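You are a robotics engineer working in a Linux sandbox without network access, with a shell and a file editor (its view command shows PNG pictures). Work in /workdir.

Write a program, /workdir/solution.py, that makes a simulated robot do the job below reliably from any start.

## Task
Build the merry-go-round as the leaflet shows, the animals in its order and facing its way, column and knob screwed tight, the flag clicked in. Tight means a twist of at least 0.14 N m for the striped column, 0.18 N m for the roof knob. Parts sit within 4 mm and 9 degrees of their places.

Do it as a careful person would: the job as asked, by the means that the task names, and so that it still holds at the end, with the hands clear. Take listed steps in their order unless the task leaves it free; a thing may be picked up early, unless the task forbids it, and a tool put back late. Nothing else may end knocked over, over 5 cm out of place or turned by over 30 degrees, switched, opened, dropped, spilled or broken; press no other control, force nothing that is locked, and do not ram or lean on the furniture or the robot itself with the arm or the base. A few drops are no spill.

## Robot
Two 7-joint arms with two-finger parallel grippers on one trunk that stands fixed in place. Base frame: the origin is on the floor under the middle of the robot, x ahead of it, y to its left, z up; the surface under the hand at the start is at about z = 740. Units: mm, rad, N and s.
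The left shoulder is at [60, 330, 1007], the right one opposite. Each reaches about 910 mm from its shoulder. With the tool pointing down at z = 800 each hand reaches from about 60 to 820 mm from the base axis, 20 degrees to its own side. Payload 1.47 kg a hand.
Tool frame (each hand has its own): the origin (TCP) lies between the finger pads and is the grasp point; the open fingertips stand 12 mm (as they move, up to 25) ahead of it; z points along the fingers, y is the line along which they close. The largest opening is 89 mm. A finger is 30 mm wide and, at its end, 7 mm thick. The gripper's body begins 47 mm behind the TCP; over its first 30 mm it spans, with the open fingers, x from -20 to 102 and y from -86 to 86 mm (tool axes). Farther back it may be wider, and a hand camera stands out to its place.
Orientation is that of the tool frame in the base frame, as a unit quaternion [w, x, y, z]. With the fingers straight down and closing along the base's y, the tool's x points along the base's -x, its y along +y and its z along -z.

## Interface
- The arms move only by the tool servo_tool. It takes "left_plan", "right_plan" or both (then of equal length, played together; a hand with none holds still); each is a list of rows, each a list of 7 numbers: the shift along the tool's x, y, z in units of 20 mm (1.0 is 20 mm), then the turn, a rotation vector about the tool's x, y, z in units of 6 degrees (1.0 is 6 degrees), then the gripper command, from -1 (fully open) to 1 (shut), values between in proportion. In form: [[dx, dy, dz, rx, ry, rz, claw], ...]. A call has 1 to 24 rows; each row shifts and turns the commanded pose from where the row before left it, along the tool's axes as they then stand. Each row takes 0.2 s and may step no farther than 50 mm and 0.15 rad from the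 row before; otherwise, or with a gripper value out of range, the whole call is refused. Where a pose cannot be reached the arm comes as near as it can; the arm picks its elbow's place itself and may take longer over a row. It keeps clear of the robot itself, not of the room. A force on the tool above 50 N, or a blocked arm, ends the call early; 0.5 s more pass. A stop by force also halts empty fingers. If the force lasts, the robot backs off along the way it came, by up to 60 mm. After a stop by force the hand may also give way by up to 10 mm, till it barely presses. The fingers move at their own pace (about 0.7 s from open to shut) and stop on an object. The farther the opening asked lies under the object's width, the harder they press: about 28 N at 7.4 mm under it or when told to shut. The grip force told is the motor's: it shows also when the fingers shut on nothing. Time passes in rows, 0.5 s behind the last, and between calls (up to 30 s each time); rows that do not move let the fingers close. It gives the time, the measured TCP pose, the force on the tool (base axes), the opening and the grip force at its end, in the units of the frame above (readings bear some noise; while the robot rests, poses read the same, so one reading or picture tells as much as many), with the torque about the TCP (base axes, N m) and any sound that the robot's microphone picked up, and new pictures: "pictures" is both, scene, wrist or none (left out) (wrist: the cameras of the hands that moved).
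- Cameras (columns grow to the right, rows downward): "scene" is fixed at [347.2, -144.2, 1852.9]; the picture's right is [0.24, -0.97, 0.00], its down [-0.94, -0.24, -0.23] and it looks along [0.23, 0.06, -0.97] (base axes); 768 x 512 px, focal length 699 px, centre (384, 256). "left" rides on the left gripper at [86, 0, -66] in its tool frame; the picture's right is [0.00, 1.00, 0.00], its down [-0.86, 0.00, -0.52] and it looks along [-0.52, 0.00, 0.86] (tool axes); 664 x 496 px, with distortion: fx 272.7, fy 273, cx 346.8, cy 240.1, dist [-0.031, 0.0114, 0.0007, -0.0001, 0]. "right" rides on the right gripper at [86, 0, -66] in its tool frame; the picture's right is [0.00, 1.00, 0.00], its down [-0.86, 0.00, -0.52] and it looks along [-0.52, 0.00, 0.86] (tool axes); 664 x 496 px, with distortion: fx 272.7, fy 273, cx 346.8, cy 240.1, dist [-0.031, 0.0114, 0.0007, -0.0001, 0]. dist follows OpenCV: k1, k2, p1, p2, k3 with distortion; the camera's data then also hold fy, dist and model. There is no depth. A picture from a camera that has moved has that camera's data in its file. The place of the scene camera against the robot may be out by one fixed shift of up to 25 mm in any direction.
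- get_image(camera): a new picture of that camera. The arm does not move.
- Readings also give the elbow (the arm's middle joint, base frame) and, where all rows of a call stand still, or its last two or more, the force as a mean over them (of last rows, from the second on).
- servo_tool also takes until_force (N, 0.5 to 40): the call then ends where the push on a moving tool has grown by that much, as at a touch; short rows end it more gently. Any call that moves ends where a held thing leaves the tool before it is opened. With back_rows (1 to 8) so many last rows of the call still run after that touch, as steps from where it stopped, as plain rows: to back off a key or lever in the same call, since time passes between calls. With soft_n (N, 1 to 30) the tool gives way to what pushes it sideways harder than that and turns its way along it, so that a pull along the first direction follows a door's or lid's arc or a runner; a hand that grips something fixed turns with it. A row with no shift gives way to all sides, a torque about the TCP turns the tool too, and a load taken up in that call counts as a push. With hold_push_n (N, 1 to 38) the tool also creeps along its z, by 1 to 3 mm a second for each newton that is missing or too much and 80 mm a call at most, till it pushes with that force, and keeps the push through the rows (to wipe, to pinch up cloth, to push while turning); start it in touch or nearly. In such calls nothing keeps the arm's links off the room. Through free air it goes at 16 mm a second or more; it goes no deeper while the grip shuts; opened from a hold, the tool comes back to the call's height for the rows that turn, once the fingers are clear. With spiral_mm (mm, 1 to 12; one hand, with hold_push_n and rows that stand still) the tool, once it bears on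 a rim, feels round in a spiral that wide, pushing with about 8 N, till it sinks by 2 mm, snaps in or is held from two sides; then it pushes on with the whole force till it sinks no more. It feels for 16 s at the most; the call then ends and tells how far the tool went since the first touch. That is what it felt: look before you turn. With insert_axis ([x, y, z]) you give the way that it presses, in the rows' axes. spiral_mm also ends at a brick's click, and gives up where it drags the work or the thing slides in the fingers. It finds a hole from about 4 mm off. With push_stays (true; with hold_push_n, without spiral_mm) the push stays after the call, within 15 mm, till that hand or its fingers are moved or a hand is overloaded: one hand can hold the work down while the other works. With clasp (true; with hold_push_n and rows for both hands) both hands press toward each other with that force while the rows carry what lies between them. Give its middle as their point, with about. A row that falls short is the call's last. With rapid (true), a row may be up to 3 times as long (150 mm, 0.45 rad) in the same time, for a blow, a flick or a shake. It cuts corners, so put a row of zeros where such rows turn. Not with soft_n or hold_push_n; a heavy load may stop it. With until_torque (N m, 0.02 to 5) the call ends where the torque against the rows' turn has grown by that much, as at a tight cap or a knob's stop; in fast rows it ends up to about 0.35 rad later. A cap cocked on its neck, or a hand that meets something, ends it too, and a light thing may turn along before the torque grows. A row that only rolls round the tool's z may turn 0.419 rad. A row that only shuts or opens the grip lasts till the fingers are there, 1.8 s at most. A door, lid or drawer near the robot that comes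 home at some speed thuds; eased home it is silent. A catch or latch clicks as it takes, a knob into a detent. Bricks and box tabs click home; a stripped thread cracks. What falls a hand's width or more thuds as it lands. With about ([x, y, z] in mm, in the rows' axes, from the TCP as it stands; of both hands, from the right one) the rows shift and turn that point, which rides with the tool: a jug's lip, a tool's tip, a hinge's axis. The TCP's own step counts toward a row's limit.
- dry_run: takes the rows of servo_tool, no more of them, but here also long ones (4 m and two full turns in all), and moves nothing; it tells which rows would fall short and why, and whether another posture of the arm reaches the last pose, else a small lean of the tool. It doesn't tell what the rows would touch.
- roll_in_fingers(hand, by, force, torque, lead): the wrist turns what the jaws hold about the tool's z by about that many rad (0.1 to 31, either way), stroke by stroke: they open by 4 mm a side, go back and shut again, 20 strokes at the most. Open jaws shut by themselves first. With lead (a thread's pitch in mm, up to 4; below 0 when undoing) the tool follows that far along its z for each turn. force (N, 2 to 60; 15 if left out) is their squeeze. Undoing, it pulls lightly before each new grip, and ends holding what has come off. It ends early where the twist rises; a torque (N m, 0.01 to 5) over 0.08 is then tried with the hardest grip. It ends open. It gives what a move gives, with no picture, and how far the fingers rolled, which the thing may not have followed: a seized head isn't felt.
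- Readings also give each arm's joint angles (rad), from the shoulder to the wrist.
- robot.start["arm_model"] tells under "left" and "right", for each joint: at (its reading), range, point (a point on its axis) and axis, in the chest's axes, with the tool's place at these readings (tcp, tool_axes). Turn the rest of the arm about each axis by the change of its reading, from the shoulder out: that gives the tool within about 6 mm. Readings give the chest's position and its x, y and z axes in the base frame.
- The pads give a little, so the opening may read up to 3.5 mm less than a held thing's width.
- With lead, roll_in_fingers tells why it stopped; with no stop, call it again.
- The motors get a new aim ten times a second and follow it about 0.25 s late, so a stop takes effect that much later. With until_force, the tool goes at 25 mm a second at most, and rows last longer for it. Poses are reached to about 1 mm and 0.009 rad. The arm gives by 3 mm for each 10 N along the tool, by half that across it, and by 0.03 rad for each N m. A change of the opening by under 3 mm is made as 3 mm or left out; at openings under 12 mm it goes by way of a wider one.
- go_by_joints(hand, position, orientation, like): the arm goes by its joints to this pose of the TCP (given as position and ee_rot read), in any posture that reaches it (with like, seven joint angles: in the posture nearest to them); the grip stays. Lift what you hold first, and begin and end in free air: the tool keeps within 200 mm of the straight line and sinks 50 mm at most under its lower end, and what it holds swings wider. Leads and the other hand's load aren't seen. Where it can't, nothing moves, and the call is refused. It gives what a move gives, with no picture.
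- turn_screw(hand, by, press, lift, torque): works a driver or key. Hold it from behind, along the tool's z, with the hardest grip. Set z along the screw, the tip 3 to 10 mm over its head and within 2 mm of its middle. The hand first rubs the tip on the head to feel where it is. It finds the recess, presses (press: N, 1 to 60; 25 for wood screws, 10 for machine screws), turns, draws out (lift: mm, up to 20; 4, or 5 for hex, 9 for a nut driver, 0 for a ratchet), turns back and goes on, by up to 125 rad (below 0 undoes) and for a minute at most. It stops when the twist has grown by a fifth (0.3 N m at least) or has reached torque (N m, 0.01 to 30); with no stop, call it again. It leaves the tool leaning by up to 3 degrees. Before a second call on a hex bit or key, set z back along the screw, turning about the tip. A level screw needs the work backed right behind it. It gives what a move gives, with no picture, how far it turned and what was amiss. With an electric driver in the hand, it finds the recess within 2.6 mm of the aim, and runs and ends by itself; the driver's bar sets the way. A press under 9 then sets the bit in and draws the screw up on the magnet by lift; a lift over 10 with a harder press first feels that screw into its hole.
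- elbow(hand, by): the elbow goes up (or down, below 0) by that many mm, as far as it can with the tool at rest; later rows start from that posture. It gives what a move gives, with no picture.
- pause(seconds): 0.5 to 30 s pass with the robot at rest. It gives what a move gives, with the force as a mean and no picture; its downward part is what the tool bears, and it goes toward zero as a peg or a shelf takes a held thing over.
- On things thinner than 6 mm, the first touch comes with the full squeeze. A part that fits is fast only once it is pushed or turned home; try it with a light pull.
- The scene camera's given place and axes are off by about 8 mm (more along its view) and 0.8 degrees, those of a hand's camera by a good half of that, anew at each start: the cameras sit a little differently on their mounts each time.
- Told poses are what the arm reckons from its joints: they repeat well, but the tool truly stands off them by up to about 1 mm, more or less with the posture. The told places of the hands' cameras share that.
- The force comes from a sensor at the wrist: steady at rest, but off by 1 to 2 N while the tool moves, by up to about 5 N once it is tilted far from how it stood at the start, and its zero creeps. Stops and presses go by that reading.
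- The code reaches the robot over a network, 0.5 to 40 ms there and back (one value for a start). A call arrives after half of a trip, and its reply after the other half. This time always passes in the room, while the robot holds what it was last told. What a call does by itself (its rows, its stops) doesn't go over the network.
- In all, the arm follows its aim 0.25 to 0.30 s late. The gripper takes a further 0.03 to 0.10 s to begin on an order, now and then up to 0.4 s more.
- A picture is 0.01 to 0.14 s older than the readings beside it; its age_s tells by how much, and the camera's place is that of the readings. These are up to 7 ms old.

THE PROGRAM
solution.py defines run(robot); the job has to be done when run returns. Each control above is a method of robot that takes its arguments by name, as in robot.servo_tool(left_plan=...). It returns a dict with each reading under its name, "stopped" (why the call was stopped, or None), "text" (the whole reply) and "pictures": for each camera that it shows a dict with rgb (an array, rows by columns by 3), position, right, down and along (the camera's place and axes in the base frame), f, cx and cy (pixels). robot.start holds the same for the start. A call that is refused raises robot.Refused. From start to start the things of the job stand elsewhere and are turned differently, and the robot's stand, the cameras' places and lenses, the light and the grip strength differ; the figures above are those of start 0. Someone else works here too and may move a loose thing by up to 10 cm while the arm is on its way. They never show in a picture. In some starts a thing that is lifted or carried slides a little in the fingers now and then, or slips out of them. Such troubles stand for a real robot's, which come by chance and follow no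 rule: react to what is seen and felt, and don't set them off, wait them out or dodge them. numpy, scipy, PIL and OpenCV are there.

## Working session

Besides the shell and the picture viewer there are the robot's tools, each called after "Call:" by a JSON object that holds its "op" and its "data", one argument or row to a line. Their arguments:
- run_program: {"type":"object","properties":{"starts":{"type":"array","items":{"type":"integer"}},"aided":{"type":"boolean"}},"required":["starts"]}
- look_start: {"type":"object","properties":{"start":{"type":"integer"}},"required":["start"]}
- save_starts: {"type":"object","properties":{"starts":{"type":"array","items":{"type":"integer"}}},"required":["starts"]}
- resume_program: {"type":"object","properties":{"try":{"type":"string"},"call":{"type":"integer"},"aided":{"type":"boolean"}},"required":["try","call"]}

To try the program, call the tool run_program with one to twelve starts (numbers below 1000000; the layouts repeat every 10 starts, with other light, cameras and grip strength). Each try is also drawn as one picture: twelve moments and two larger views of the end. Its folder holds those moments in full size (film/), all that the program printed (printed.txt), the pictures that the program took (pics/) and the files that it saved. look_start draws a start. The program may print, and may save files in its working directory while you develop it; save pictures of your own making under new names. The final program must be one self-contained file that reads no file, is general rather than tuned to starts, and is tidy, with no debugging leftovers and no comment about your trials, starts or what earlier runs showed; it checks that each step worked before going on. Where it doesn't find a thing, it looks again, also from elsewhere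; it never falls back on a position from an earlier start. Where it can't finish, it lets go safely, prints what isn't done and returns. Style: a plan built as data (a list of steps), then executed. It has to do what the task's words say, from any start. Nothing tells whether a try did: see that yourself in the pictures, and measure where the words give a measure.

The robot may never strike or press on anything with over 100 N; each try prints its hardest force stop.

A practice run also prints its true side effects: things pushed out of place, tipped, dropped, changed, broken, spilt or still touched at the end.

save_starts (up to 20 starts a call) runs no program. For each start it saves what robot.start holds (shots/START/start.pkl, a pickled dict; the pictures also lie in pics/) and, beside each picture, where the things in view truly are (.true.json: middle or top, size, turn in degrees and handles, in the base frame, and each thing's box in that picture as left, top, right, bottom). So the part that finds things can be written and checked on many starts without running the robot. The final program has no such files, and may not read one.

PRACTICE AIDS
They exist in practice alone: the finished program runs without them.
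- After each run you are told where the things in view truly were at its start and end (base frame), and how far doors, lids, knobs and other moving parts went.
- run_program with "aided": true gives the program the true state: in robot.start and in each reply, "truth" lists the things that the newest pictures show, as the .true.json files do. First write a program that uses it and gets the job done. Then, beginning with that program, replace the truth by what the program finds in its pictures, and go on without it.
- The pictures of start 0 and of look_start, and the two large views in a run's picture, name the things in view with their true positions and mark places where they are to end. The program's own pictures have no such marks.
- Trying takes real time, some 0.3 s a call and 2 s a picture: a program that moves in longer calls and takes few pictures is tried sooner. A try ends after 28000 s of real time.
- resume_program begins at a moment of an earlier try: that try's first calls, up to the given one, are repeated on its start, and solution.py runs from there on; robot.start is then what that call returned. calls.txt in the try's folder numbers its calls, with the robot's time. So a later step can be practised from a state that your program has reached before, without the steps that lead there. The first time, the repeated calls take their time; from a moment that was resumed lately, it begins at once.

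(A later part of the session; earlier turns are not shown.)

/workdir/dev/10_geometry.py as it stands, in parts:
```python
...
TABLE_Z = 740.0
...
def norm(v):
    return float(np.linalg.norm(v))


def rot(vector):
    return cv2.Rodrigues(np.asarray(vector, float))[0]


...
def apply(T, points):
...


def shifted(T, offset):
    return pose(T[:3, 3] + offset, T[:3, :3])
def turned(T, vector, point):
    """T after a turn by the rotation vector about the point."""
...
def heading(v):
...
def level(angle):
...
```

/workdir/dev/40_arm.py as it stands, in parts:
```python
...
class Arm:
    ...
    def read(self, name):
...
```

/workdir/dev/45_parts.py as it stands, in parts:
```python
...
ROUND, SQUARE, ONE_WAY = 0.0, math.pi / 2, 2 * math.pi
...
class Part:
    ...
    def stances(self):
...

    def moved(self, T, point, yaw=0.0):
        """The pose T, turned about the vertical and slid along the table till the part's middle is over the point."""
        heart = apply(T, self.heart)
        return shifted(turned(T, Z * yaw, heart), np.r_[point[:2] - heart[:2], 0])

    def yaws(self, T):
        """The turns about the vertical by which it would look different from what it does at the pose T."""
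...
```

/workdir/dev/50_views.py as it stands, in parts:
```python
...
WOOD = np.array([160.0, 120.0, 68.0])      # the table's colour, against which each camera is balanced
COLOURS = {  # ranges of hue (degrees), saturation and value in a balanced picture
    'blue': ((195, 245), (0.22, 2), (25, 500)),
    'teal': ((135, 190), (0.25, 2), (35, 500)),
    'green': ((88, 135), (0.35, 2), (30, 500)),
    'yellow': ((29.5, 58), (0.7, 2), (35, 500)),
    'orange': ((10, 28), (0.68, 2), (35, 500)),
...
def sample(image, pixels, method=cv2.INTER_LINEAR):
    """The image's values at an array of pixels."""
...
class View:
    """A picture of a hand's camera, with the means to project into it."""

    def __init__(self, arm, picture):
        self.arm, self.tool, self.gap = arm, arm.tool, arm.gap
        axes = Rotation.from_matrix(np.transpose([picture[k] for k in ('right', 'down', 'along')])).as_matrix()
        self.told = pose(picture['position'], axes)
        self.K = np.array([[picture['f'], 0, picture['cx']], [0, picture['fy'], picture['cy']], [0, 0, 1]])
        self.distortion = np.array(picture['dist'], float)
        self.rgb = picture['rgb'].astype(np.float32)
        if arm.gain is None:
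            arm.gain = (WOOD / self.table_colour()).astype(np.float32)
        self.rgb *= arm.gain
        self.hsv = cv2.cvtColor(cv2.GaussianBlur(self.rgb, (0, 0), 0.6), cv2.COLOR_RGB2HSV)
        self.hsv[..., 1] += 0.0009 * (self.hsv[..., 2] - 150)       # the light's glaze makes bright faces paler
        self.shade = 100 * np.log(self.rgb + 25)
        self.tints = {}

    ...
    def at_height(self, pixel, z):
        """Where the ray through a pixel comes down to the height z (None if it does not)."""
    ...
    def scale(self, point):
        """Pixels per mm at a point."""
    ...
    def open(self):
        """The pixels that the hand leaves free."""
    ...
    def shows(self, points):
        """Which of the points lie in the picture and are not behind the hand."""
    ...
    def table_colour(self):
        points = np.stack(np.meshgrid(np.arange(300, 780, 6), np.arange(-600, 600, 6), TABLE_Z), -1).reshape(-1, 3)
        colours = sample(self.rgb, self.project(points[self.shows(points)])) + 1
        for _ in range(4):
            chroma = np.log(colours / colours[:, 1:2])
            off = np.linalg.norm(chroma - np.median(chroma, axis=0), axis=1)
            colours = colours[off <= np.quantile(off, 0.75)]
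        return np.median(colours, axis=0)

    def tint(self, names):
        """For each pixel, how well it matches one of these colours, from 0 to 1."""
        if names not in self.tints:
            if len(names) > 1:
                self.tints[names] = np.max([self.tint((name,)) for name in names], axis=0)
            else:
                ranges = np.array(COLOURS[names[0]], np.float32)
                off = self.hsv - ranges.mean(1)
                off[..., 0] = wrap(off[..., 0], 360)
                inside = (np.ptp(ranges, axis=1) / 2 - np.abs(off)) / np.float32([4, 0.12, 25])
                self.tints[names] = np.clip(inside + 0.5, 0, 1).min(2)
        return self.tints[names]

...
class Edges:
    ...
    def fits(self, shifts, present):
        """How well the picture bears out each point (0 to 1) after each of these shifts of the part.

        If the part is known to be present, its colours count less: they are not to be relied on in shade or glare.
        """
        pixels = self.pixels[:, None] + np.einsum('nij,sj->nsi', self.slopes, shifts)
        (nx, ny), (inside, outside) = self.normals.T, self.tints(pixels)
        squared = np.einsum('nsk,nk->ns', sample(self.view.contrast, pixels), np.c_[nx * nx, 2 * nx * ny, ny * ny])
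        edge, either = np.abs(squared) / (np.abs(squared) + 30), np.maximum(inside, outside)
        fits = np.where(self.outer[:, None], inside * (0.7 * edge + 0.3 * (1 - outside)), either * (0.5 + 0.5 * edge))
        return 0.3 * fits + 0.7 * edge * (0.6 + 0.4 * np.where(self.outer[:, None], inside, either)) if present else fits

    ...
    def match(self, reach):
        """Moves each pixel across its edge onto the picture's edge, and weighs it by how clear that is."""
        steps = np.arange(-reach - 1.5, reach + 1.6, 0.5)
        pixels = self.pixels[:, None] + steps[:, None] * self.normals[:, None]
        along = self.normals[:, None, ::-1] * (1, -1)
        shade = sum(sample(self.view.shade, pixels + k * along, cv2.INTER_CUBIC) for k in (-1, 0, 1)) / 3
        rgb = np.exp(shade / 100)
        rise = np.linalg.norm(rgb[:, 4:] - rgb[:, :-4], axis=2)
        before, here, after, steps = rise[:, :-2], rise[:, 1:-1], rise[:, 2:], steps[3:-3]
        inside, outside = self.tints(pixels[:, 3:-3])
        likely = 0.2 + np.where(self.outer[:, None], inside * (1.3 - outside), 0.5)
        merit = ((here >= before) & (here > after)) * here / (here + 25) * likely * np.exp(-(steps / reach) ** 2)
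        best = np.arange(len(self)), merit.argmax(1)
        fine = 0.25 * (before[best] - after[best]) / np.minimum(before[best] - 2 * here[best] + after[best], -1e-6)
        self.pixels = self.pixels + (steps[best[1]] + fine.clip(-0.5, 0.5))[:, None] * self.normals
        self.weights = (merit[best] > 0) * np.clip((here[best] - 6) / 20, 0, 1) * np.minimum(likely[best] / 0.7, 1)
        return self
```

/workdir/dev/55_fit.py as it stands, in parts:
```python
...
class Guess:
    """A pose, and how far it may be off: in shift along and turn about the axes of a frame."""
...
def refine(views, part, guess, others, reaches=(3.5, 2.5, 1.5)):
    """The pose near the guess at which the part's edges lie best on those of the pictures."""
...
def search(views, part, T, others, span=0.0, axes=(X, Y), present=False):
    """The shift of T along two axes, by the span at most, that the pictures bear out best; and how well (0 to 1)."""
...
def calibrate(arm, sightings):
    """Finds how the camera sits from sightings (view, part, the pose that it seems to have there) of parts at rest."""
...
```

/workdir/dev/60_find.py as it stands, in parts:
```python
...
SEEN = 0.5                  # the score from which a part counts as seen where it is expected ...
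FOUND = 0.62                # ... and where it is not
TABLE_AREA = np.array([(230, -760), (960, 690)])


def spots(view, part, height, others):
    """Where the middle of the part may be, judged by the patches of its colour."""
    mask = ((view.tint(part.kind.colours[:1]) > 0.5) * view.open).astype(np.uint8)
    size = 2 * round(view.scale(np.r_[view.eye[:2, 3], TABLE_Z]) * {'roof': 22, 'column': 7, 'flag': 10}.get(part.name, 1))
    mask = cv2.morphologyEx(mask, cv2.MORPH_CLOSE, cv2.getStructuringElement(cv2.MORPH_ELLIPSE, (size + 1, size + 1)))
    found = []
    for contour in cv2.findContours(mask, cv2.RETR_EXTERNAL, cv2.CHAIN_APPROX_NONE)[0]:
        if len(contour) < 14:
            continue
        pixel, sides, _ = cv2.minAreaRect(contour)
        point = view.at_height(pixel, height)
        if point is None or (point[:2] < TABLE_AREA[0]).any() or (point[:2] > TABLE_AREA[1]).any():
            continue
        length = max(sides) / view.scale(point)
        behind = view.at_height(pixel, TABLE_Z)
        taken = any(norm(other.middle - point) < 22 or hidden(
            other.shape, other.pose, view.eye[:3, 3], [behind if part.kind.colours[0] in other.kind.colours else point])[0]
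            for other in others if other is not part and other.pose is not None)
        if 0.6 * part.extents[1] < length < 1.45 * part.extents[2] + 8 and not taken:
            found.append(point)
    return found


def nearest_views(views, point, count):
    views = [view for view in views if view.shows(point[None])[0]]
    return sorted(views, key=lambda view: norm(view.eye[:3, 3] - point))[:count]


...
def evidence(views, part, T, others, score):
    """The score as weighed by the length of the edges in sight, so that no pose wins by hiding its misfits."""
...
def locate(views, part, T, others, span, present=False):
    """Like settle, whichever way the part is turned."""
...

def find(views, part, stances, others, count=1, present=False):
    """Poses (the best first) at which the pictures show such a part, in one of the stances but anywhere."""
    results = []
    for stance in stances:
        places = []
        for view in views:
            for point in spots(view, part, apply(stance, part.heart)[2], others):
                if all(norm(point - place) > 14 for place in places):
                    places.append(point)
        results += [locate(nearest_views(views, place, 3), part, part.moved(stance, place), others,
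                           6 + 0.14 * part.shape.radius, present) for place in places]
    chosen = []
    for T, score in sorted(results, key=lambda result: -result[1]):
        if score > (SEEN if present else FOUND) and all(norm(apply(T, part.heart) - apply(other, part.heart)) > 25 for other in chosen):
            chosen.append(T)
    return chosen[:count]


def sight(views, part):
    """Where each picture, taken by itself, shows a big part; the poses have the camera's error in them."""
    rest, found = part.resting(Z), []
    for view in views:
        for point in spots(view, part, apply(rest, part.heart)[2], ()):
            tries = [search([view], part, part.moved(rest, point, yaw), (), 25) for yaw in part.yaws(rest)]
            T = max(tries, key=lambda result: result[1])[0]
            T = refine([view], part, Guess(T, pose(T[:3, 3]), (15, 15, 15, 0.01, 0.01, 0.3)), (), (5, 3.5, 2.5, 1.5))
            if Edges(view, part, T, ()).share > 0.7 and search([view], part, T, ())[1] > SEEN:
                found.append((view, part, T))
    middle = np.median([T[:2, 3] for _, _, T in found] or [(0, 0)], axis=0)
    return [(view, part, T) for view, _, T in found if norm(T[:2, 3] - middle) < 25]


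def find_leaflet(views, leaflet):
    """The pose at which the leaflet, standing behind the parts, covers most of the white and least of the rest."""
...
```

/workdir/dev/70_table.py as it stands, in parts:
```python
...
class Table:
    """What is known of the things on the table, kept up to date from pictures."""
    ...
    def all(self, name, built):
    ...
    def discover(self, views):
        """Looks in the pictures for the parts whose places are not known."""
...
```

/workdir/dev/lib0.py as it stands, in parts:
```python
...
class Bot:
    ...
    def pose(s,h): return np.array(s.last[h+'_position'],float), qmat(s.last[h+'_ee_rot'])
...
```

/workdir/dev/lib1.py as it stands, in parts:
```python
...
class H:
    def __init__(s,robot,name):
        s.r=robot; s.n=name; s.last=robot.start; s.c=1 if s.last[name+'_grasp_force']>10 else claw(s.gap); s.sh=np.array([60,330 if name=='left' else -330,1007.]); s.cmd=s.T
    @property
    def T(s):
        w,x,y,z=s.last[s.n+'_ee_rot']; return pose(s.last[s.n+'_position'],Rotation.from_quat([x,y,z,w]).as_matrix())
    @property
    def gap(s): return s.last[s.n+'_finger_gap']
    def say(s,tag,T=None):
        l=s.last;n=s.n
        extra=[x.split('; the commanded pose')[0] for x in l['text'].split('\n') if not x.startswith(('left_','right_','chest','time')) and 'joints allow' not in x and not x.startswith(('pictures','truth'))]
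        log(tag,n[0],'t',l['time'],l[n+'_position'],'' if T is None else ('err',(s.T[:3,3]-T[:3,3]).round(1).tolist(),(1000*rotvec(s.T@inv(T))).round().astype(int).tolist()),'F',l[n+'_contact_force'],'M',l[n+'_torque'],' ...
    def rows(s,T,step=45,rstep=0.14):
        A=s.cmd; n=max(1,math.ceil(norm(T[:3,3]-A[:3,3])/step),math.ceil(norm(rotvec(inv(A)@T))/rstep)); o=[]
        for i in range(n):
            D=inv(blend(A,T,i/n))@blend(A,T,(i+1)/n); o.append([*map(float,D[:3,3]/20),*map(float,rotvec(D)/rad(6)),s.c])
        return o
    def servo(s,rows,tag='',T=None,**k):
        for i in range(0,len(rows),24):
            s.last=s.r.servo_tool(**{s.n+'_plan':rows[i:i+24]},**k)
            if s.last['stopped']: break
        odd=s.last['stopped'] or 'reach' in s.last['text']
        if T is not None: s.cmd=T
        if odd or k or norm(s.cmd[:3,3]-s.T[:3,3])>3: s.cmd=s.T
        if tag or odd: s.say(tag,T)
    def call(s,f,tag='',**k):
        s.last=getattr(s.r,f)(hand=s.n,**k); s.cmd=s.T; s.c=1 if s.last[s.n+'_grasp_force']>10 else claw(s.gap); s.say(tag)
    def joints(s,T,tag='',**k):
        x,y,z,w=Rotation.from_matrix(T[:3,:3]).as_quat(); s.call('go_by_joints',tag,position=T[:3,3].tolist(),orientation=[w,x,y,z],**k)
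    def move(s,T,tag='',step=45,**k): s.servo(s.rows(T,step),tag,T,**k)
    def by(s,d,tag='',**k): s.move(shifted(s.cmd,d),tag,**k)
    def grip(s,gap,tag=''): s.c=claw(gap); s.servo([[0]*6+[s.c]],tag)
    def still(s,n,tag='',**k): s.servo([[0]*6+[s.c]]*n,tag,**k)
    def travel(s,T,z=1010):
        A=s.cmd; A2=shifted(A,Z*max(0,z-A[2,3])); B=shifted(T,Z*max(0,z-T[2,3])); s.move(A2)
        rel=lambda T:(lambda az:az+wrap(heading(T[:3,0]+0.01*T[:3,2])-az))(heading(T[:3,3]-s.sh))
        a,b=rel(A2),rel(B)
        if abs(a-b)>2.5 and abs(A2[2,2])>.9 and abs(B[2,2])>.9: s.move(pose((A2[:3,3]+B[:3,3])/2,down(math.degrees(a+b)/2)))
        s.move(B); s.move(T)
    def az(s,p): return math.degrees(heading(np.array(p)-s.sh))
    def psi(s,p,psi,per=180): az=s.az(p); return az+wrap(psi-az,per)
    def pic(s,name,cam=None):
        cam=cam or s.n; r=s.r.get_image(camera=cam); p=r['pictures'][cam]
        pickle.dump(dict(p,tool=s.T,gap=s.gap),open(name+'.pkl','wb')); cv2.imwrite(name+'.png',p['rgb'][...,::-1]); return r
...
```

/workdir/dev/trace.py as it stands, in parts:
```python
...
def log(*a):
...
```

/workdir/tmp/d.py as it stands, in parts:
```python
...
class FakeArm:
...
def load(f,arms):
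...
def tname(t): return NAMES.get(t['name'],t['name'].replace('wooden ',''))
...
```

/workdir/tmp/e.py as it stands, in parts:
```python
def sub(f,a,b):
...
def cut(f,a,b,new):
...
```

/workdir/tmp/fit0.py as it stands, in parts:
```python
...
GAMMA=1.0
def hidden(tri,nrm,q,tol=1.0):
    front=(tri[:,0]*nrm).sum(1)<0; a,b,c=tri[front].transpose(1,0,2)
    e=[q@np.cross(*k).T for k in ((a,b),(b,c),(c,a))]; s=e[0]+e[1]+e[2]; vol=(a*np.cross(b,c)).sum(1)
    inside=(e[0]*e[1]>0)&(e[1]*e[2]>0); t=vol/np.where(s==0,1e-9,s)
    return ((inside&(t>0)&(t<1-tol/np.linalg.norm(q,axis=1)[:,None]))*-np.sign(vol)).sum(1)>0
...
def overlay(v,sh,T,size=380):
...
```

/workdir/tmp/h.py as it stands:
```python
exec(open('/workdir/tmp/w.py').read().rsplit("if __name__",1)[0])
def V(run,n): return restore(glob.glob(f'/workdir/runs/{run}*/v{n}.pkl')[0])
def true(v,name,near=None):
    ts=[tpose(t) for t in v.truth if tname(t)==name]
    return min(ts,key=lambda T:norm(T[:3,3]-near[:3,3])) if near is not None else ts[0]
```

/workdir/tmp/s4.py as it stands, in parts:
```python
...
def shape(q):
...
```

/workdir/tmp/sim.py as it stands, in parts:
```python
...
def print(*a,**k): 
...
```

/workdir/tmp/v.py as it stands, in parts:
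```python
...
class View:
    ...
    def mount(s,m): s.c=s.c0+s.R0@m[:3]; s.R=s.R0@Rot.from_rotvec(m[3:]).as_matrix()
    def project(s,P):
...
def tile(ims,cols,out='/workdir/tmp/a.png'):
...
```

```bash
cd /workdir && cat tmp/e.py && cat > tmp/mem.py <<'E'
exec(open('/workdir/tmp/h.py').read())
import resource
def rss(): return resource.getrusage(resource.RUSAGE_SELF).ru_maxrss//1024
print('base',rss()); t=time.process_time()
d=sys.argv[1]; ns=sorted(int(os.path.basename(f)[1:-4]) for f in glob.glob(f'/workdir/runs/{d}/v*.pkl'))[:20]
arms={s:FakeArm(s) for s in('left','right')}
tab=Table(['leaflet', 'base', 'platform', 'roof', 'column', 'elephant', 'rabbit', 'lion', 'crown ring','flag', 'bearing ring', 'pony', 'pole', 'pole', 'pole', 'pole', 'knob', 'holder'])
wide,near=[],[]
for k,s in enumerate(('left','right')):
    vs=[load(f'/workdir/runs/{d}/v{n}.pkl',arms) for n in ns[10*k:10*k+10]]
    marks=[tab[n] for n in('base','platform','roof')]
    calibrate(arms[s],[x for p in marks for x in sight(vs[:9],p)]); wide+=vs[:4]+vs[9:]; near+=vs[4:9]
    print(s,arms[s].mount[:3,3].round(2),rss(),round(time.process_time()-t))
tab['base'].built=True; tab['leaflet'].pose=find_leaflet(wide,tab['leaflet'])[0]; print('leaflet',rss(),round(time.process_time()-t))
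tab.discover(wide); tab.discover(near); print('end',rss(),round(time.process_time()-t),[p.name for p in tab.missing])
print(np.array([p.pose[:2,3] for p in tab.parts if p.pose is not None]).round(1).ravel())
E
export OMP_NUM_THREADS=1; python3 tmp/mem.py 035_start54
```

```text
def sub(f,a,b):
    import glob
    p=glob.glob('/workdir/dev/'+f+'*')[0]; s=open(p).read(); assert s.count(a)>=1,(f,a); open(p,'w').write(s.replace(a,b))
def cut(f,a,b,new):
    import glob
    p=glob.glob('/workdir/dev/'+f+'*')[0]; s=open(p).read(); i=s.index(a); j=s.index(b,i+1) if b else len(s); open(p,'w').write(s[:i]+new+s[j:])
base 92
left [-0.73 -0.17  2.21] 323 5
right [  2.17  -3.66 -12.45] 541 10
leaflet 575 11
end 638 24 []
[ 844.4  -27.5  554.9  -32.   579.   196.1  516.4 -268.3  694.5  -51.   404.2  264.3  379.9  416.   624.3  473.9  644.2 -508.9  716.9 -232.5  523.3 -450.6  474.5  394.5
  740.2  354.6  732.3  244.5  728.   190.3  735.9  299.   712.7 -340.3  732.1  244.7]
```

```bash
cd /workdir && ls runs/030_start7/v3[2-5]*.pkl | tr '\n' ' '; awk '$1>=325 && $1<=352' runs/030_start7/log.txt | cut -c1-190 | head -40
```

```text
runs/030_start7/v327.pkl runs/030_start7/v330.pkl runs/030_start7/v338.pkl runs/030_start7/v340.pkl runs/030_start7/v345.pkl runs/030_start7/v35.pkl runs/030_start7/v351.pkl runs/030_start7/v357.pkl runs/030_start7/v358.pkl  326 confirm R pole
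 327  track_upright v327 pole -> 0.22 pole off [ 1.7  6.2 33.9] yaw 18 tilt 93/0.0
 327  inspect R pole
 330   track_toy v330 -> True platform off [-0.1 -0.8  0.3] yaw -0 tilt 0/0.0
 330   track_upright v330 pole -> 0.54 pole off [ 3.1  5.9 33.9] yaw 20 tilt 93/0.8
 330 == step 5 pole t=637.0 cpu=62 pics=57
 330 best [72] [16] -> 1.4 L (10, 270, 25, 0, 0) site(platform,1,0) 
 330 pick L pole (10, 270, 25, 0, 0)
 334  go_by r [ 379.9 -400.  1100.3] F [-0.1  0.1  2. ] gap 88.7 
 338  relocate v338 pole -> None pole off [-0.4 -0.6 -0.7] yaw 3 tilt 0/0.3
 340  relocate v340 pole -> None pole off [-1.5 -0.5 -0.6] yaw 13 tilt 0/0.6
 344 line_up L site(platform,1,0)
 345  track_load v345 -> (9.76,0.06) pole off [  0.1  -0.1 -10.6] yaw 1 tilt 1/3.3
 345  lookout v345 site(platform,1,0) -> [659 -50 892]z[ 4 -3 -9]x[ 7 -6  5] 
 349  go_by l [ 659.9  -50.4 1157.6] F [0.4 0.  0.4] gap 9.9 
 350  travel failed L [662 -48 902]z[ 4 -3 -9]x[ 7 -6  5] [659 -50 892]z[ 4 -3 -9]x[ 7 -6  5] [ 0.5  0.6  0.1  1.6  0.1  0.4 -0.3] the left hand was stopped on its way
 350  !! Trouble the left hand was stopped on its way
 350 line_up L site(platform,1,0)
 351  track_load v351 -> (2.22,0.11) pole off [ 1.6 -2.  -9.7] yaw -2 tilt 9/5.0
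 351  lookout v351 site(platform,1,0) -> [629 -20 878]z[ 4 -4 -8]x[ 6 -5  6] 
```

```bash
cd /workdir && python3 - <<'E'
import pickle
for n in (330,338,340,345,351,357):
    d=pickle.load(open(f'/workdir/runs/030_start7/v{n}.pkl','rb'))
    print(n,d['tool'][:3,3].round(),[ (t['centre'],t['yaw']) for t in d['truth'] if 'base' in t['name'] or 'column' in t['name']])
E
sed -n 344,352p runs/030_start7/calls.txt; cat tmp/mv2.py; python3 tmp/mv2.py 2>&1 | tail -40 | cut -c1-200
```

```text
330 [ 495. -231.  969.] [([622.0, -166.0, 783.0], -101.0), ([622.0, -166.0, 891.0], -141.0)]
338 [699. 170. 937.] [([622.0, -166.0, 783.0], -101.0), ([622.0, -166.0, 891.0], -141.0)]
340 [721. 166. 888.] [([622.0, -166.0, 783.0], -101.0), ([622.0, -166.0, 891.0], -141.0)]
345 [731. 163. 900.] [([622.0, -166.0, 783.0], -101.0), ([622.0, -166.0, 891.0], -141.0)]
351 [662. -48. 902.] [([573.0, -243.0, 783.0], -109.0), ([573.0, -243.0, 891.0], -149.0)]
357 [628. -20. 879.] [([573.0, -243.0, 783.0], -109.0), ([573.0, -243.0, 891.0], -149.0)]
344 663.2 s servo_tool
345 663.2 s get_image
346 663.7 s dry_run
347 667.7 s servo_tool
348 670.3 s servo_tool
349 671.9 s go_by_joints
350 673.8 s servo_tool
351 673.8 s get_image
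352 674.3 s dry_run
import pickle,glob,re,numpy as np,sys
for d in sorted(glob.glob('/workdir/runs/03[014]_start*')):
    fs=sorted(glob.glob(d+'/v*.pkl'),key=lambda f:int(re.search(r'v(\d+)',f)[1]))
    last={}; o=[]
    for f in fs:
        p=pickle.load(open(f,'rb'))
        for t in p['truth'] or []:
            n=t['name']; c=np.array(t['centre'])
            if 'pole' in n and 'square' in n: continue
            if n in last and 6<np.linalg.norm(c-last[n])<130 and abs(c[2]-last[n][2])<1.5: o.append(f"{n}@{f.split('/v')[-1][:-4]} {(c-last[n])[:2]}")
            last[n]=c
    print(d[-11:],len(fs),o[:5],sorted(last) if d.endswith('31_start0') else '')
/030_start3 91 [] 
/030_start4 99 [] 
/030_start7 456 ['merry-go-round base@351 [-49. -77.]', 'bearing ring@351 [-50. -78.]', 'round platform@351 [-50. -77.]', 'striped column@351 [-49. -77.]'] 
/030_start9 116 ['bearing ring@79 [ 64. -70.]'] 
/031_start0 38 [] ['bearing ring', 'crown ring', 'merry-go-round base', 'peg flag', 'roof knob', 'round platform', 'striped column', 'striped roof', 'wooden elephant', 'wooden lion', 'wooden pony', 'w
/031_start1 123 [] 
/031_start2 121 ['wooden pony@318 [-14.  87.]', 'wooden pony@330 [88. 21.]', 'wooden pony@412 [ 19. -88.]', 'wooden elephant@412 [87. 25.]', 'wooden rabbit@412 [-19.  88.]'] 
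/031_start5 116 ['striped column@79 [ 57. -80.]', 'wooden pony@314 [-40.  80.]', 'merry-go-round base@597 [-16. -17.]', 'bearing ring@597 [-16. -18.]', 'round platform@597 [-16. -18.]'] 
/031_start6 115 [] 
/031_start8 110 ['roof knob@642 [ -6. -12.]'] 
034_start30 119 ['wooden pony@354 [-37.  83.]', 'wooden pony@416 [-84. -32.]', 'wooden elephant@416 [ 37. -79.]'] 
034_start31 17 [] 
034_start32 111 ['bearing ring@93 [ 42. -70.]'] 
034_start33 14 [] 
034_start34 15 [] 
034_start35 102 [] 
034_start36 129 ['striped roof@494 [-52. -31.]'] 
034_start37 18 [] 
034_start38 17 [] 
034_start39 115 [] 
034_start40 14 [] 
034_start47 137 ['bearing ring@102 [ 39. -15.]', 'wooden pony@378 [-18.  85.]', 'wooden pony@390 [85. 27.]', 'wooden pony@402 [-84. -24.]', 'wooden pony@414 [83. 24.]'] 
```

```bash
cd /workdir && python3 - <<'E'
exec(open('tmp/e.py').read())
cut('50',"        self.rgb = picture['rgb'].astype","    @property\n    def eye",'''        self.raw = picture['rgb']
        if arm.gain is None:
            arm.gain = (WOOD / self.table_colour()).astype(np.float32)

''')
sub('50','''    """A picture of a hand's camera, with the means to project into it."""''','''    """A picture of a hand's camera, with the means to project into it. What is worked out from it is large, and so is
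    kept only for the pictures that were used last."""''')
sub('50',"colours = sample(self.rgb, self.project(points[self.shows(points)])) + 1","colours = sample(self.raw, self.project(points[self.shows(points)])) + 1.0")
cut('50',"    def tint(self, names):","def hidden(",'''    @property
    def rgb(self):
        return self.raw.astype(np.float32) * self.arm.gain

    @functools.lru_cache(maxsize=3)
    def hsv(self):
        hue, saturation, value = cv2.split(cv2.cvtColor(cv2.GaussianBlur(self.rgb, (0, 0), 0.6), cv2.COLOR_RGB2HSV))
        return hue, saturation + 0.0009 * (value - 150), value      # the light's glaze makes bright faces paler

    @functools.lru_cache(maxsize=12)
    def tint(self, names):
        """For each pixel, how well it matches one of these colours, from 0 to 1."""
        if len(names) > 1:
            return np.max([self.tint((name,)) for name in names], axis=0)
        inside = 0.5
        for channel, (low, high), blur, cyclic in zip(self.hsv(), COLOURS[names[0]], (4, 0.12, 25), (True, False, False)):
            off = np.abs(channel - (low + high) / 2)
            inside = np.minimum(inside, ((high - low) / 2 - (np.minimum(off, np.abs(360 - off)) if cyclic else off)) / blur)
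        return np.maximum(inside + 0.5, 0)

    @functools.lru_cache(maxsize=5)
    def shade(self):
        return 100 * np.log(self.rgb + 25)

    @functools.lru_cache(maxsize=5)
    def contrast(self):
        """For each pixel, the tensor (xx, xy, yy) whose quadratic form is the squared contrast along a direction."""
        smooth = cv2.GaussianBlur(self.shade(), (0, 0), 0.8)
        dx, dy = (cv2.Sobel(smooth, -1, *order, scale=1 / 8) for order in ((1, 0), (0, 1)))
        return cv2.merge([cv2.transform(product, np.ones((1, 3))) for product in (dx * dx, dx * dy, dy * dy)])


''')
sub('50',"sample(self.view.contrast, pixels)","sample(self.view.contrast(), pixels)")
sub('50',"sample(self.view.shade, pixels","sample(self.view.shade(), pixels")
E
export OMP_NUM_THREADS=1; python3 tmp/mem.py 035_start54; cat dev/10_geometry.py | head -40
```

```text
base 93
"""Builds the toy merry-go-round that the leaflet shows.

Every part is known by its shape and colour.  The hand cameras are calibrated on the parts themselves, each part is
measured again right before it is gripped and while it is held, and each step is checked before the next begins.
Lengths are in mm, poses are 4 x 4 matrices in the robot's base frame.
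"""
import functools
import itertools
import math
import re
from dataclasses import dataclass, field, replace
from typing import Callable

import cv2
import numpy as np
from scipy.spatial import cKDTree
from scipy.spatial.transform import Rotation

rad = math.radians
X, Y, Z = np.eye(3)
TABLE_Z = 740.0


# ---------------------------------------------------------------------------------------------------- poses

def unit(v):
    v = np.asarray(v, float)
    return v / np.maximum(np.linalg.norm(v, axis=-1, keepdims=True), 1e-12)


def norm(v):
    return float(np.linalg.norm(v))


def rot(vector):
    return cv2.Rodrigues(np.asarray(vector, float))[0]


def rotvec(matrix):
    return Rotation.from_matrix(matrix[:3, :3]).as_rotvec()Traceback (most recent call last):
  File "/workdir/tmp/mem.py", line 10, in <module>
    vs=[load(f'/workdir/runs/{d}/v{n}.pkl',arms) for n in ns[10*k:10*k+10]]
        ~~~~^^^^^^^^^^^^^^^^^^^^^^^^^^^^^^^^^^^^
  File "<string>", line 8, in load
  File "/workdir/dev/50_views.py", line 39, in __init__
    arm.gain = (WOOD / self.table_colour()).astype(np.float32)
                       ~~~~~~~~~~~~~~~~~^^
  File "/workdir/dev/50_views.py", line 86, in table_colour
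    colours = sample(self.raw, self.project(points[self.shows(points)])) + 1.0
                                                   ~~~~~~~~~~^^^^^^^^
  File "/workdir/dev/50_views.py", line 81, in shows
    inside = ((pixels > 6) & (pixels < np.array(self.rgb.shape[1::-1]) - 7)).all(-1)
                                                ^^^^^^^^
  File "/workdir/dev/50_views.py", line 95, in rgb
    return self.raw.astype(np.float32) * self.arm.gain
           ~~~~~~~~~~~~~~~~~~~~~~~~~~~~^~~~~~~~~~~~~~~
TypeError: unsupported operand type(s) for *: 'float' and 'NoneType'
```

```bash
cd /workdir && sed -i 's/self.rgb.shape/self.raw.shape/' dev/50_views.py && export OMP_NUM_THREADS=1; python3 tmp/mem.py 035_start54; cat dev/25_shapes.py dev/30_gripper.py | cut -c1-170
```

```text
base 92
left [-0.74 -0.18  2.21] 217 4
right [  2.14  -3.52 -12.53] 235 9
leaflet 243 10
end 243 23 []
[ 844.4  -27.4  554.8  -32.   579.   196.2  516.4 -268.3  694.5  -51.   404.2  264.3  379.9  416.   624.3  473.9  644.2 -508.9  717.  -232.6  523.3 -450.6  474.5  394.5
  732.3  244.5  740.3  354.6  728.   190.3  735.9  299.   712.8 -340.2  732.1  244.7]
OUTLINES = {  # side views of the animals: x forward from the square hole, z up from the feet
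    'pony': [(-24.7, 0), (-16.4, 0), (-14.2, 15), (13.7, 15), (16.7, 0), (24.8, 0), (24.8, 5), (23.2, 19.6),
             (25.2, 25.6), (24.2, 32.6), (27.2, 43.8), (34.3, 42.2), (36.7, 44.4), (37.1, 47.2), (28.9, 57.6),
             (25.6, 60.2), (21.8, 60.8), (20.4, 65), (18.3, 65), (17.7, 56.5), (10.1, 39), (-14.6, 39), (-23.5, 36),
             (-34.4, 32), (-36.4, 29), (-36, 15.6), (-33.8, 13.4), (-31.1, 15), (-29.7, 24), (-27.9, 25.8),
             (-26.3, 24.4), (-24.5, 17)],
    'elephant': [(-25.2, 0), (-12, 0), (-11.8, 15.8), (12.8, 15.8), (13, 0), (24.2, 0), (24.4, 26.2), (29.4, 30.3),
                 (37, 43.5), (36.2, 58.4), (34, 60.6), (31.4, 59.4), (30.4, 49.5), (28.4, 48.7), (24.4, 51), (20.6, 51),
                 (16.6, 49.7), (11.6, 46.9), (-11.4, 46.9), (-17.6, 46.1), (-22.6, 43.3), (-27, 37.3), (-28.4, 30.5),
                 (-27.6, 25.4), (-25.8, 22.2)],
    'rabbit': [(-27.3, 0), (-15.8, 0), (-12.3, 14.8), (14.7, 14.8), (17.6, 0), (25.8, 0), (25.6, 4.4), (22.4, 20.4),
               (22.2, 29.4), (29.9, 31.2), (32.7, 33.6), (33.1, 37.4), (30.9, 42), (25, 46.4), (20, 48.2), (17.2, 58.8),
               (13.5, 65.4), (10, 64.4), (10.3, 55.4), (13.1, 46), (9.9, 37.8), (4, 38.4), (-12.9, 42.6), (-20.8, 40.4),
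               (-26.3, 36.4), (-31.5, 35.8), (-34, 32.4), (-34, 29), (-31.5, 26.4), (-27.7, 25.6), (-26.5, 20.4)],
    'lion': [(-25.3, 0), (-15.4, 0), (-13.2, 15.6), (13.7, 15.6), (15.9, 0), (25.6, 0), (25, 9.5), (23, 24.3),
             (25.2, 30.8), (32.3, 29.3), (33.7, 32.8), (36.9, 34.8), (37.2, 40.7), (32.3, 45.1), (32.9, 51.6),
             (24.4, 50.6), (22.8, 55.6), (20.8, 56.2), (18.2, 49.9), (11.5, 49.3), (11.5, 42.9), (6.2, 40.9), (6, 37.2),
             (-17.6, 37.2), (-22.7, 36.2), (-27.3, 41.1), (-26.7, 49.5), (-29.7, 52.4), (-33.6, 51.4), (-34.4, 46.1),
             (-33.2, 40.2), (-25.9, 31.6), (-26.5, 25.3), (-24.9, 19.4)],
}

HOLE_RADIUS = 66.0          # of the ring of square holes in the platform
POLE_FOOT = 2.5             # how high over the platform's underside a pole stands
POLE_PITCH = 55.0           # of the poles in their holder
LEAN = rad(29)              # of the leaflet
POLE = (bar([(0, 0), (5, 0), (5, 112.1), (3.5, 113.6), (0, 113.6)])
        + lathe([(0, 34.2), (7.5, 34.2), (8.8, 37), (8.8, 41), (0, 41)], 24))


def ring_shape(outer, bore):
    return Shape(lathe([(bore, 0), (outer, 0), (outer, 7.3), (bore, 7.3), (bore, 0)]))


def hole(slot):
    """The frame of one of the platform's holes in the platform's own; its x points outward."""
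    return pose(level(slot * math.pi / 2) * HOLE_RADIUS, rot(Z * slot * math.pi / 2))


@functools.cache
def platform_shape(taken=()):
    """The platform, with poles in the holes that are taken."""
    corners = [(x * 5.3, y * 5.3, 16) for x, y in ((1, -1), (1, 1), (-1, 1), (-1, -1))]
    rims = [edge for slot in range(4) if slot not in taken for edge in square_rim(apply(hole(slot), corners))]
    poles = [apply(shifted(hole(slot), Z * POLE_FOOT), face) for slot in taken for face in POLE]
    return Shape(lathe([(9.5, 0), (92, 0), (92, 16), (21, 16), (21, 32.1), (9.5, 32.1), (9.5, 0)], 64) + poles, rims)


def animal_shape(outline):
    x, z = np.array([p for p in outline if -15.5 < p[0] < 12.5 and 30 < p[1] < 47.1][::-1]).T
    corners = [(a * 5.25, b * 5.25, np.interp(a * 5.25, x, z)) for a, b in ((1, -1), (1, 1), (-1, 1), (-1, -1))]
    return Shape(slab(outline, 19.7), square_rim(corners))


def leaflet_shape(width=420, height=297):
    top = (height * math.sin(LEAN), height * math.cos(LEAN))
    shape = Shape(slab([(0, 0), (3, 0), (top[0] + 3, top[1]), top], width))
    shape.cloud = np.array([(share * top[0] + back * (1 - share), y, share * top[1]) for back in (0, 60, 120)
                            for y in np.linspace(-width / 2, width / 2, 45) for share in np.linspace(0, 1, 32)])
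    return shape


SHAPES = {
    'base': Shape(lathe([(0, 0), (99.8, 0), (99.8, 19.4), (89.6, 31.5), (0, 31.5)], 64)
                  + lathe([(9, 31.5), (9, 71.3), (6.5, 74.3), (4, 74.3), (4, 85), (3, 86), (0, 86)], 24)),
    'bearing ring': ring_shape(24.1, 9.5),
    'platform': platform_shape(),
    'column': Shape(lathe([(0, 0), (16.1, 0), (16.1, 89.6), (3.7, 89.6), (3.7, 151.6), (2.7, 152.6), (0, 152.6)], 32)),
    'pole': Shape(POLE),
    'roof': Shape(lathe([(4.4, 0), (96, 0), (96, 9.2), (17.9, 30.5), (17.9, 45), (4.4, 45), (4.4, 0)], 60)),
    'crown ring': ring_shape(21, 4.5),
    'knob': Shape(lathe([(0, 0), (14.7, 0), (14.7, 19.7), (10.8, 24.8), (3.1, 24.8), (3.1, 18), (0, 18)], 36)),
    'flag': Shape(lathe([(0, 0), (3, 0), (3, 11.3), (8, 11.3), (8, 26.3), (2.5, 26.3), (2.5, 61), (0, 61)], 24)
                  + slab([(2.5, 41.5), (32.5, 50.25), (2.5, 59)], 1.5)),
    'holder': Shape(slab([(-135, 0), (135, 0), (135, 22), (-135, 22)], 50)),
    'leaflet': leaflet_shape(),
    **{name: animal_shape(outline) for name, outline in OUTLINES.items()},
}


# ---------------------------------------------------------------------------------------------------- the gripper

FULL_GAP = 88.9


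def fingertip(gap):
    """How far the fingertips stand ahead of the TCP: they swing on links of 55 mm."""
    return math.sqrt(55.0 ** 2 - (gap / 2 - 8.9) ** 2) - 30.2


def hand_boxes(gap):
    """Boxes (lowest and highest corner, tool frame) round the hand; the first two are the finger pads."""
    y, tip = gap / 2, fingertip(gap)
    finger = [(15.5, y, y + 7, tip - 40, tip), (9, y + 4, y + 13, tip - 40, tip - 5),
              (14, y, y + 17, tip - 58, tip - 37), (12, y + 10, y + 34, tip - 68, tip - 46),
              (8, 20, 52 + 0.39 * gap, -100, tip - 56), (14, min(y + 3, 14), y + 10, -70, tip - 56)]
    boxes = [((-x, min(s * y0, s * y1), z0), (x, max(s * y0, s * y1), z1))
             for x, y0, y1, z0, z1 in finger for s in (1, -1)]
    return np.array(boxes + [((-21, -47, -80), (28, 47, -47)), ((-34, -54, -160), (38, 54, -74)),
                             ((-58, -22, -130), (-30, 22, -84)), ((68, -16, -96), (104, 16, -54)),
                             ((30, -8, -160), (100, 8, -84)), ((-48, -48, -300), (48, 48, -150))], float)


def lowest(T, gap):
    """The height of the lowest corner of each of the hand's boxes."""
    boxes = hand_boxes(gap)
    return T[2, 3] + np.minimum(boxes[:, 0] * T[2, :3], boxes[:, 1] * T[2, :3]).sum(1)


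def box_corners(box):
    return np.array(list(itertools.product(*box.T)))


def box_distances(boxes, points):
    """Distance of each point from each box, below 0 inside."""
    outside = np.abs(points[:, None] - boxes.mean(1)) - (boxes[:, 1] - boxes[:, 0]) / 2
    return np.linalg.norm(np.maximum(outside, 0), axis=2) + np.minimum(outside.max(2), 0)
```

```bash
cd /workdir && python3 - <<'E'
exec(open('tmp/e.py').read())
cut('60',"def spots(","def nearest_views",'''@functools.lru_cache(maxsize=12)
def patches(view, part):
    """The middle and the length, in pixels, of each patch of the part's colour."""
    mask = ((view.tint(part.kind.colours[:1]) > 0.5) * view.open).astype(np.uint8)
    size = 2 * round(view.scale(np.r_[view.eye[:2, 3], TABLE_Z]) * GAPS.get(part.name, 1)) + 1
    mask = cv2.morphologyEx(mask, cv2.MORPH_CLOSE, cv2.getStructuringElement(cv2.MORPH_ELLIPSE, (size, size)))
    contours = cv2.findContours(mask, cv2.RETR_EXTERNAL, cv2.CHAIN_APPROX_NONE)[0]
    return [(pixel, max(sides)) for pixel, sides, _ in (cv2.minAreaRect(c) for c in contours if len(c) >= 14)]


def spots(view, part, height, others):
    """Where at that height the middle of the part may be, judged by the patches of its colour."""
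    found, eye = [], view.eye[:3, 3]
    for pixel, length in patches(view, part):
        point, behind = view.at_height(pixel, height), view.at_height(pixel, TABLE_Z)
        if point is None or (point[:2] < TABLE_AREA[0]).any() or (point[:2] > TABLE_AREA[1]).any():
            continue
        if 0.6 * part.extents[1] < length / view.scale(point) < 1.45 * part.extents[2] + 8 and not any(
                norm(other.middle - point) < 22 and other.name != 'holder'
                or hidden(other.shape, other.pose, eye, [behind if part.kind.colours[0] in other.kind.colours else point])[0]
                for other in others if other is not part and other.pose is not None):
            found.append(point)
    return found


def perches(views, part, others):
    """Points, at any height, where two pictures both show a patch that may be the part; the likeliest first."""
    pairs = [(norm(a - b), (a + b) / 2) for height in TABLE_Z + np.arange(5, 110, 4)
             for one, other in itertools.combinations([spots(view, part, height, others) for view in views], 2)
             for a in one for b in other]
    places = []
    for miss, point in sorted(pairs, key=lambda pair: pair[0]):
        if miss < 6 + 0.1 * part.shape.radius and all(norm((point - place)[:2]) > 25 for place in places):
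            places.append(point)
    return places


''')
sub('60',"TABLE_AREA = np.array([(230, -760), (960, 690)])\n","TABLE_AREA = np.array([(230, -760), (960, 690)])\nGAPS = {'roof': 22, 'column': 7, 'flag': 10}        # half of how far apart the patches of one part may lie\n")
cut('60',"def find(","def sight(",'''def make_out(views, part, place, others):
    """The best pose, leaning any way, with the part's middle near the place; and its score."""
    def climb(T):
        for angle in (0.2, 0.1, 0.05):
            T = search(views, part, T, (), 6, (Z, X))[0]
            for axis in (Z, X, Y):
                tries = [turned(T, axis * angle * sign, apply(T, part.heart)) for sign in (0, 1, -1)]
                T = max((search(views, part, T, (), 3) for T in tries), key=lambda result: result[1])[0]
        T = refine(views, part, Guess(T, pose(apply(T, part.heart)), (9, 9, 9, 0.2, 0.2, 0.2)), others, (5, 3.5, 2.5, 1.5))
        if part.kind.period == ROUND:
            T = T @ pose(0 * X, rot(Z * heading(T[2, :3])))
        return search(views, part, T, others)

    leans = [shifted(T, place - apply(T, part.heart)) for T in map(part.resting, part.ups())]
    rough = [search(views[:2], part, part.moved(T, place, yaw), (), 6 + 0.1 * part.shape.radius)
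             for T in leans for yaw in part.yaws(T)]
    return max((climb(T) for T, _ in sorted(rough, key=lambda result: -result[1])[:8]),
               key=lambda result: evidence(views, part, result[0], others, result[1]))


def find(views, part, stances, others, count=1, present=False):
    """Poses (the best first) at which the pictures show such a part, anywhere on the table in one of the stances.

    A part that was lost may also lie on something, or lean against it.
    """
    results = []
    for stance in stances:
        places = []
        for view in views:
            for point in spots(view, part, apply(stance, part.heart)[2], others):
                if all(norm(point - place) > 14 for place in places):
                    places.append(point)
        results += [locate(nearest_views(views, place, 3), part, part.moved(stance, place), others,
                           6 + 0.14 * part.shape.radius, present) for place in places]
    if part.lost_at is not None and all(score < PLAIN for _, score in results):
        leaning = [make_out(nearest_views(views, place, 3), part, place, others) for place in perches(views, part, others)[:3]]
        results += [(T, score - 0.05) for T, score in leaning]
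    chosen = []
    for T, score in sorted(results, key=lambda result: -result[1]):
        if score > (SEEN if present else FOUND) and all(norm(apply(T, part.heart) - apply(other, part.heart)) > 25
                                                        for other in chosen):
            chosen.append(T)
    return chosen[:count]


''')
sub('60',"TABLE_AREA =","PLAIN = 0.82                # the score from which there is no better pose to look for\nTABLE_AREA =")
sub('45','''    def moved(self, T''','''    def ups(self):
        """Directions of its own, spread over all that make a difference to how it looks when they point up."""
        if self.kind.period == ONE_WAY:
            return [level(2.4 * k) * math.sqrt(1 - z * z) + Z * z for k, z in enumerate(np.linspace(-0.98, 0.98, 50))]
        return [X * math.sin(angle) + Z * math.cos(angle) for angle in np.linspace(0.01, 3.13, 13)]

    def moved(self, T''')
E
cat > tmp/f1.py <<'E'
exec(open('/workdir/tmp/h.py').read())
def test(run,name,ns,force=False):
    vs=[V(run,n) for n in ns]; tab=vs[0][1]; views=[v for v,_ in vs]
    ts=[t for t in views[0].truth if tname(t)==name]; t=max(ts,key=lambda t:t['tilt'])
    part=next((p for p in tab.parts if p.name==name and p.pose is None),None) or min([p for p in tab.parts if p.name==name],key=lambda p:norm(p.middle-t['centre']))
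    part.pose=None; part.lost_at=X; t0=time.process_time()
    print(run,name,ns,'true',t['centre'],t['tilt'],t['yaw'],'perches',np.round(perches(views,part,tab.parts)).tolist())
    rs=find(views,part,part.stances,tab.parts,2)
    if force: rs+=[make_out(views,part,p,tab.parts)[0] for p in perches(views,part,tab.parts)[:1]]
    for T in rs: print('   off',(apply(T,part.shape.middle)-t['centre']).round(1),'up',T[2,:3].round(2),'score',round(search(views,part,T,tab.parts)[1],2),f'{time.process_time()-t0:.0f}s')
    return [overlay(v,[(part,T)],160) for T in rs[-1:] for v in views]
if __name__=='__main__':
    ims=test('035_start55','elephant',[367,370])+test('034_start47','elephant',[591,595,598],1)+test('034_start35','lion',[539,542],1)+test('030_start7','pole',[327,330],1)
    tile(ims,7)
E
export OMP_NUM_THREADS=1; python3 tmp/f1.py; awk '$1>=280 && $1<=300' runs/034_start35/log.txt | cut -c1-150 | head -14
```

```text
035_start55 elephant [367, 370] true [737.0, 236.0, 772.0] 90 -124.0 perches [[735.0, 231.0, 785.0]]
   off [-0.3  0.6 -0.1] up [-0.    1.    0.01] score 0.91 14s
034_start47 elephant [591, 595, 598] true [604.0, 266.0, 761.0] 164 108.0 perches [[607.0, 266.0, 765.0]]
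   off [ 0.9  0.6 -0. ] up [ 0.27 -0.   -0.96] score 0.7 38s
   off [ 0.9  0.6 -0.2] up [ 0.27 -0.   -0.96] score 0.7 38s
034_start35 lion [539, 542] true [862.0, 354.0, 750.0] 90 150.0 perches []
   off [ 0.7 -1.2 -0.1] up [0. 1. 0.] score 0.83 1s
030_start7 pole [327, 330] true [575.0, -220.0, 805.0] 93 -62.0 perches []
 280  servo l [746.2 298.4 899.5] F [ 0.   0.1 -0.1] gap 0.0 stopped in row 6 (left hand): the held thing left the tool
 280  !! Dropped the pole slipped out of the fingers
 280 recover
 280 search_near pole
 283  discover [1] -> None []
 283 best [144] [16] -> 1.6 L (10, 90, -12, 0, 0) site(platform,3,0) 
 283 pick L pole (10, 90, -12, 0, 0)
 286  relocate v286 pole -> True pole off [ 0.8 -0.7 -0.2] yaw 0 tilt 1/0.5
 288  relocate v288 pole -> True pole off [ 0.7 -0.5 -0.1] yaw 0 tilt 1/0.6
 292 line_up L site(platform,3,0)
 293  track_load v293 -> (0.20,0.00) pole off [-0.3 -0.9 -0.3] yaw 0 tilt 0/0.5
 293  lookout v293 site(platform,3,0) -> [536 -37 935]z[  1   2 -10]x[-4 -9 -2] 
 298  track_load v298 -> (0.34,0.00) pole off [-0.9  0.3  0.2] yaw -0 tilt 0/0.2
 298  track_toy v298 -> True platform off [-1.2 -0.1  0.3] yaw 0 tilt 0/0.0
```

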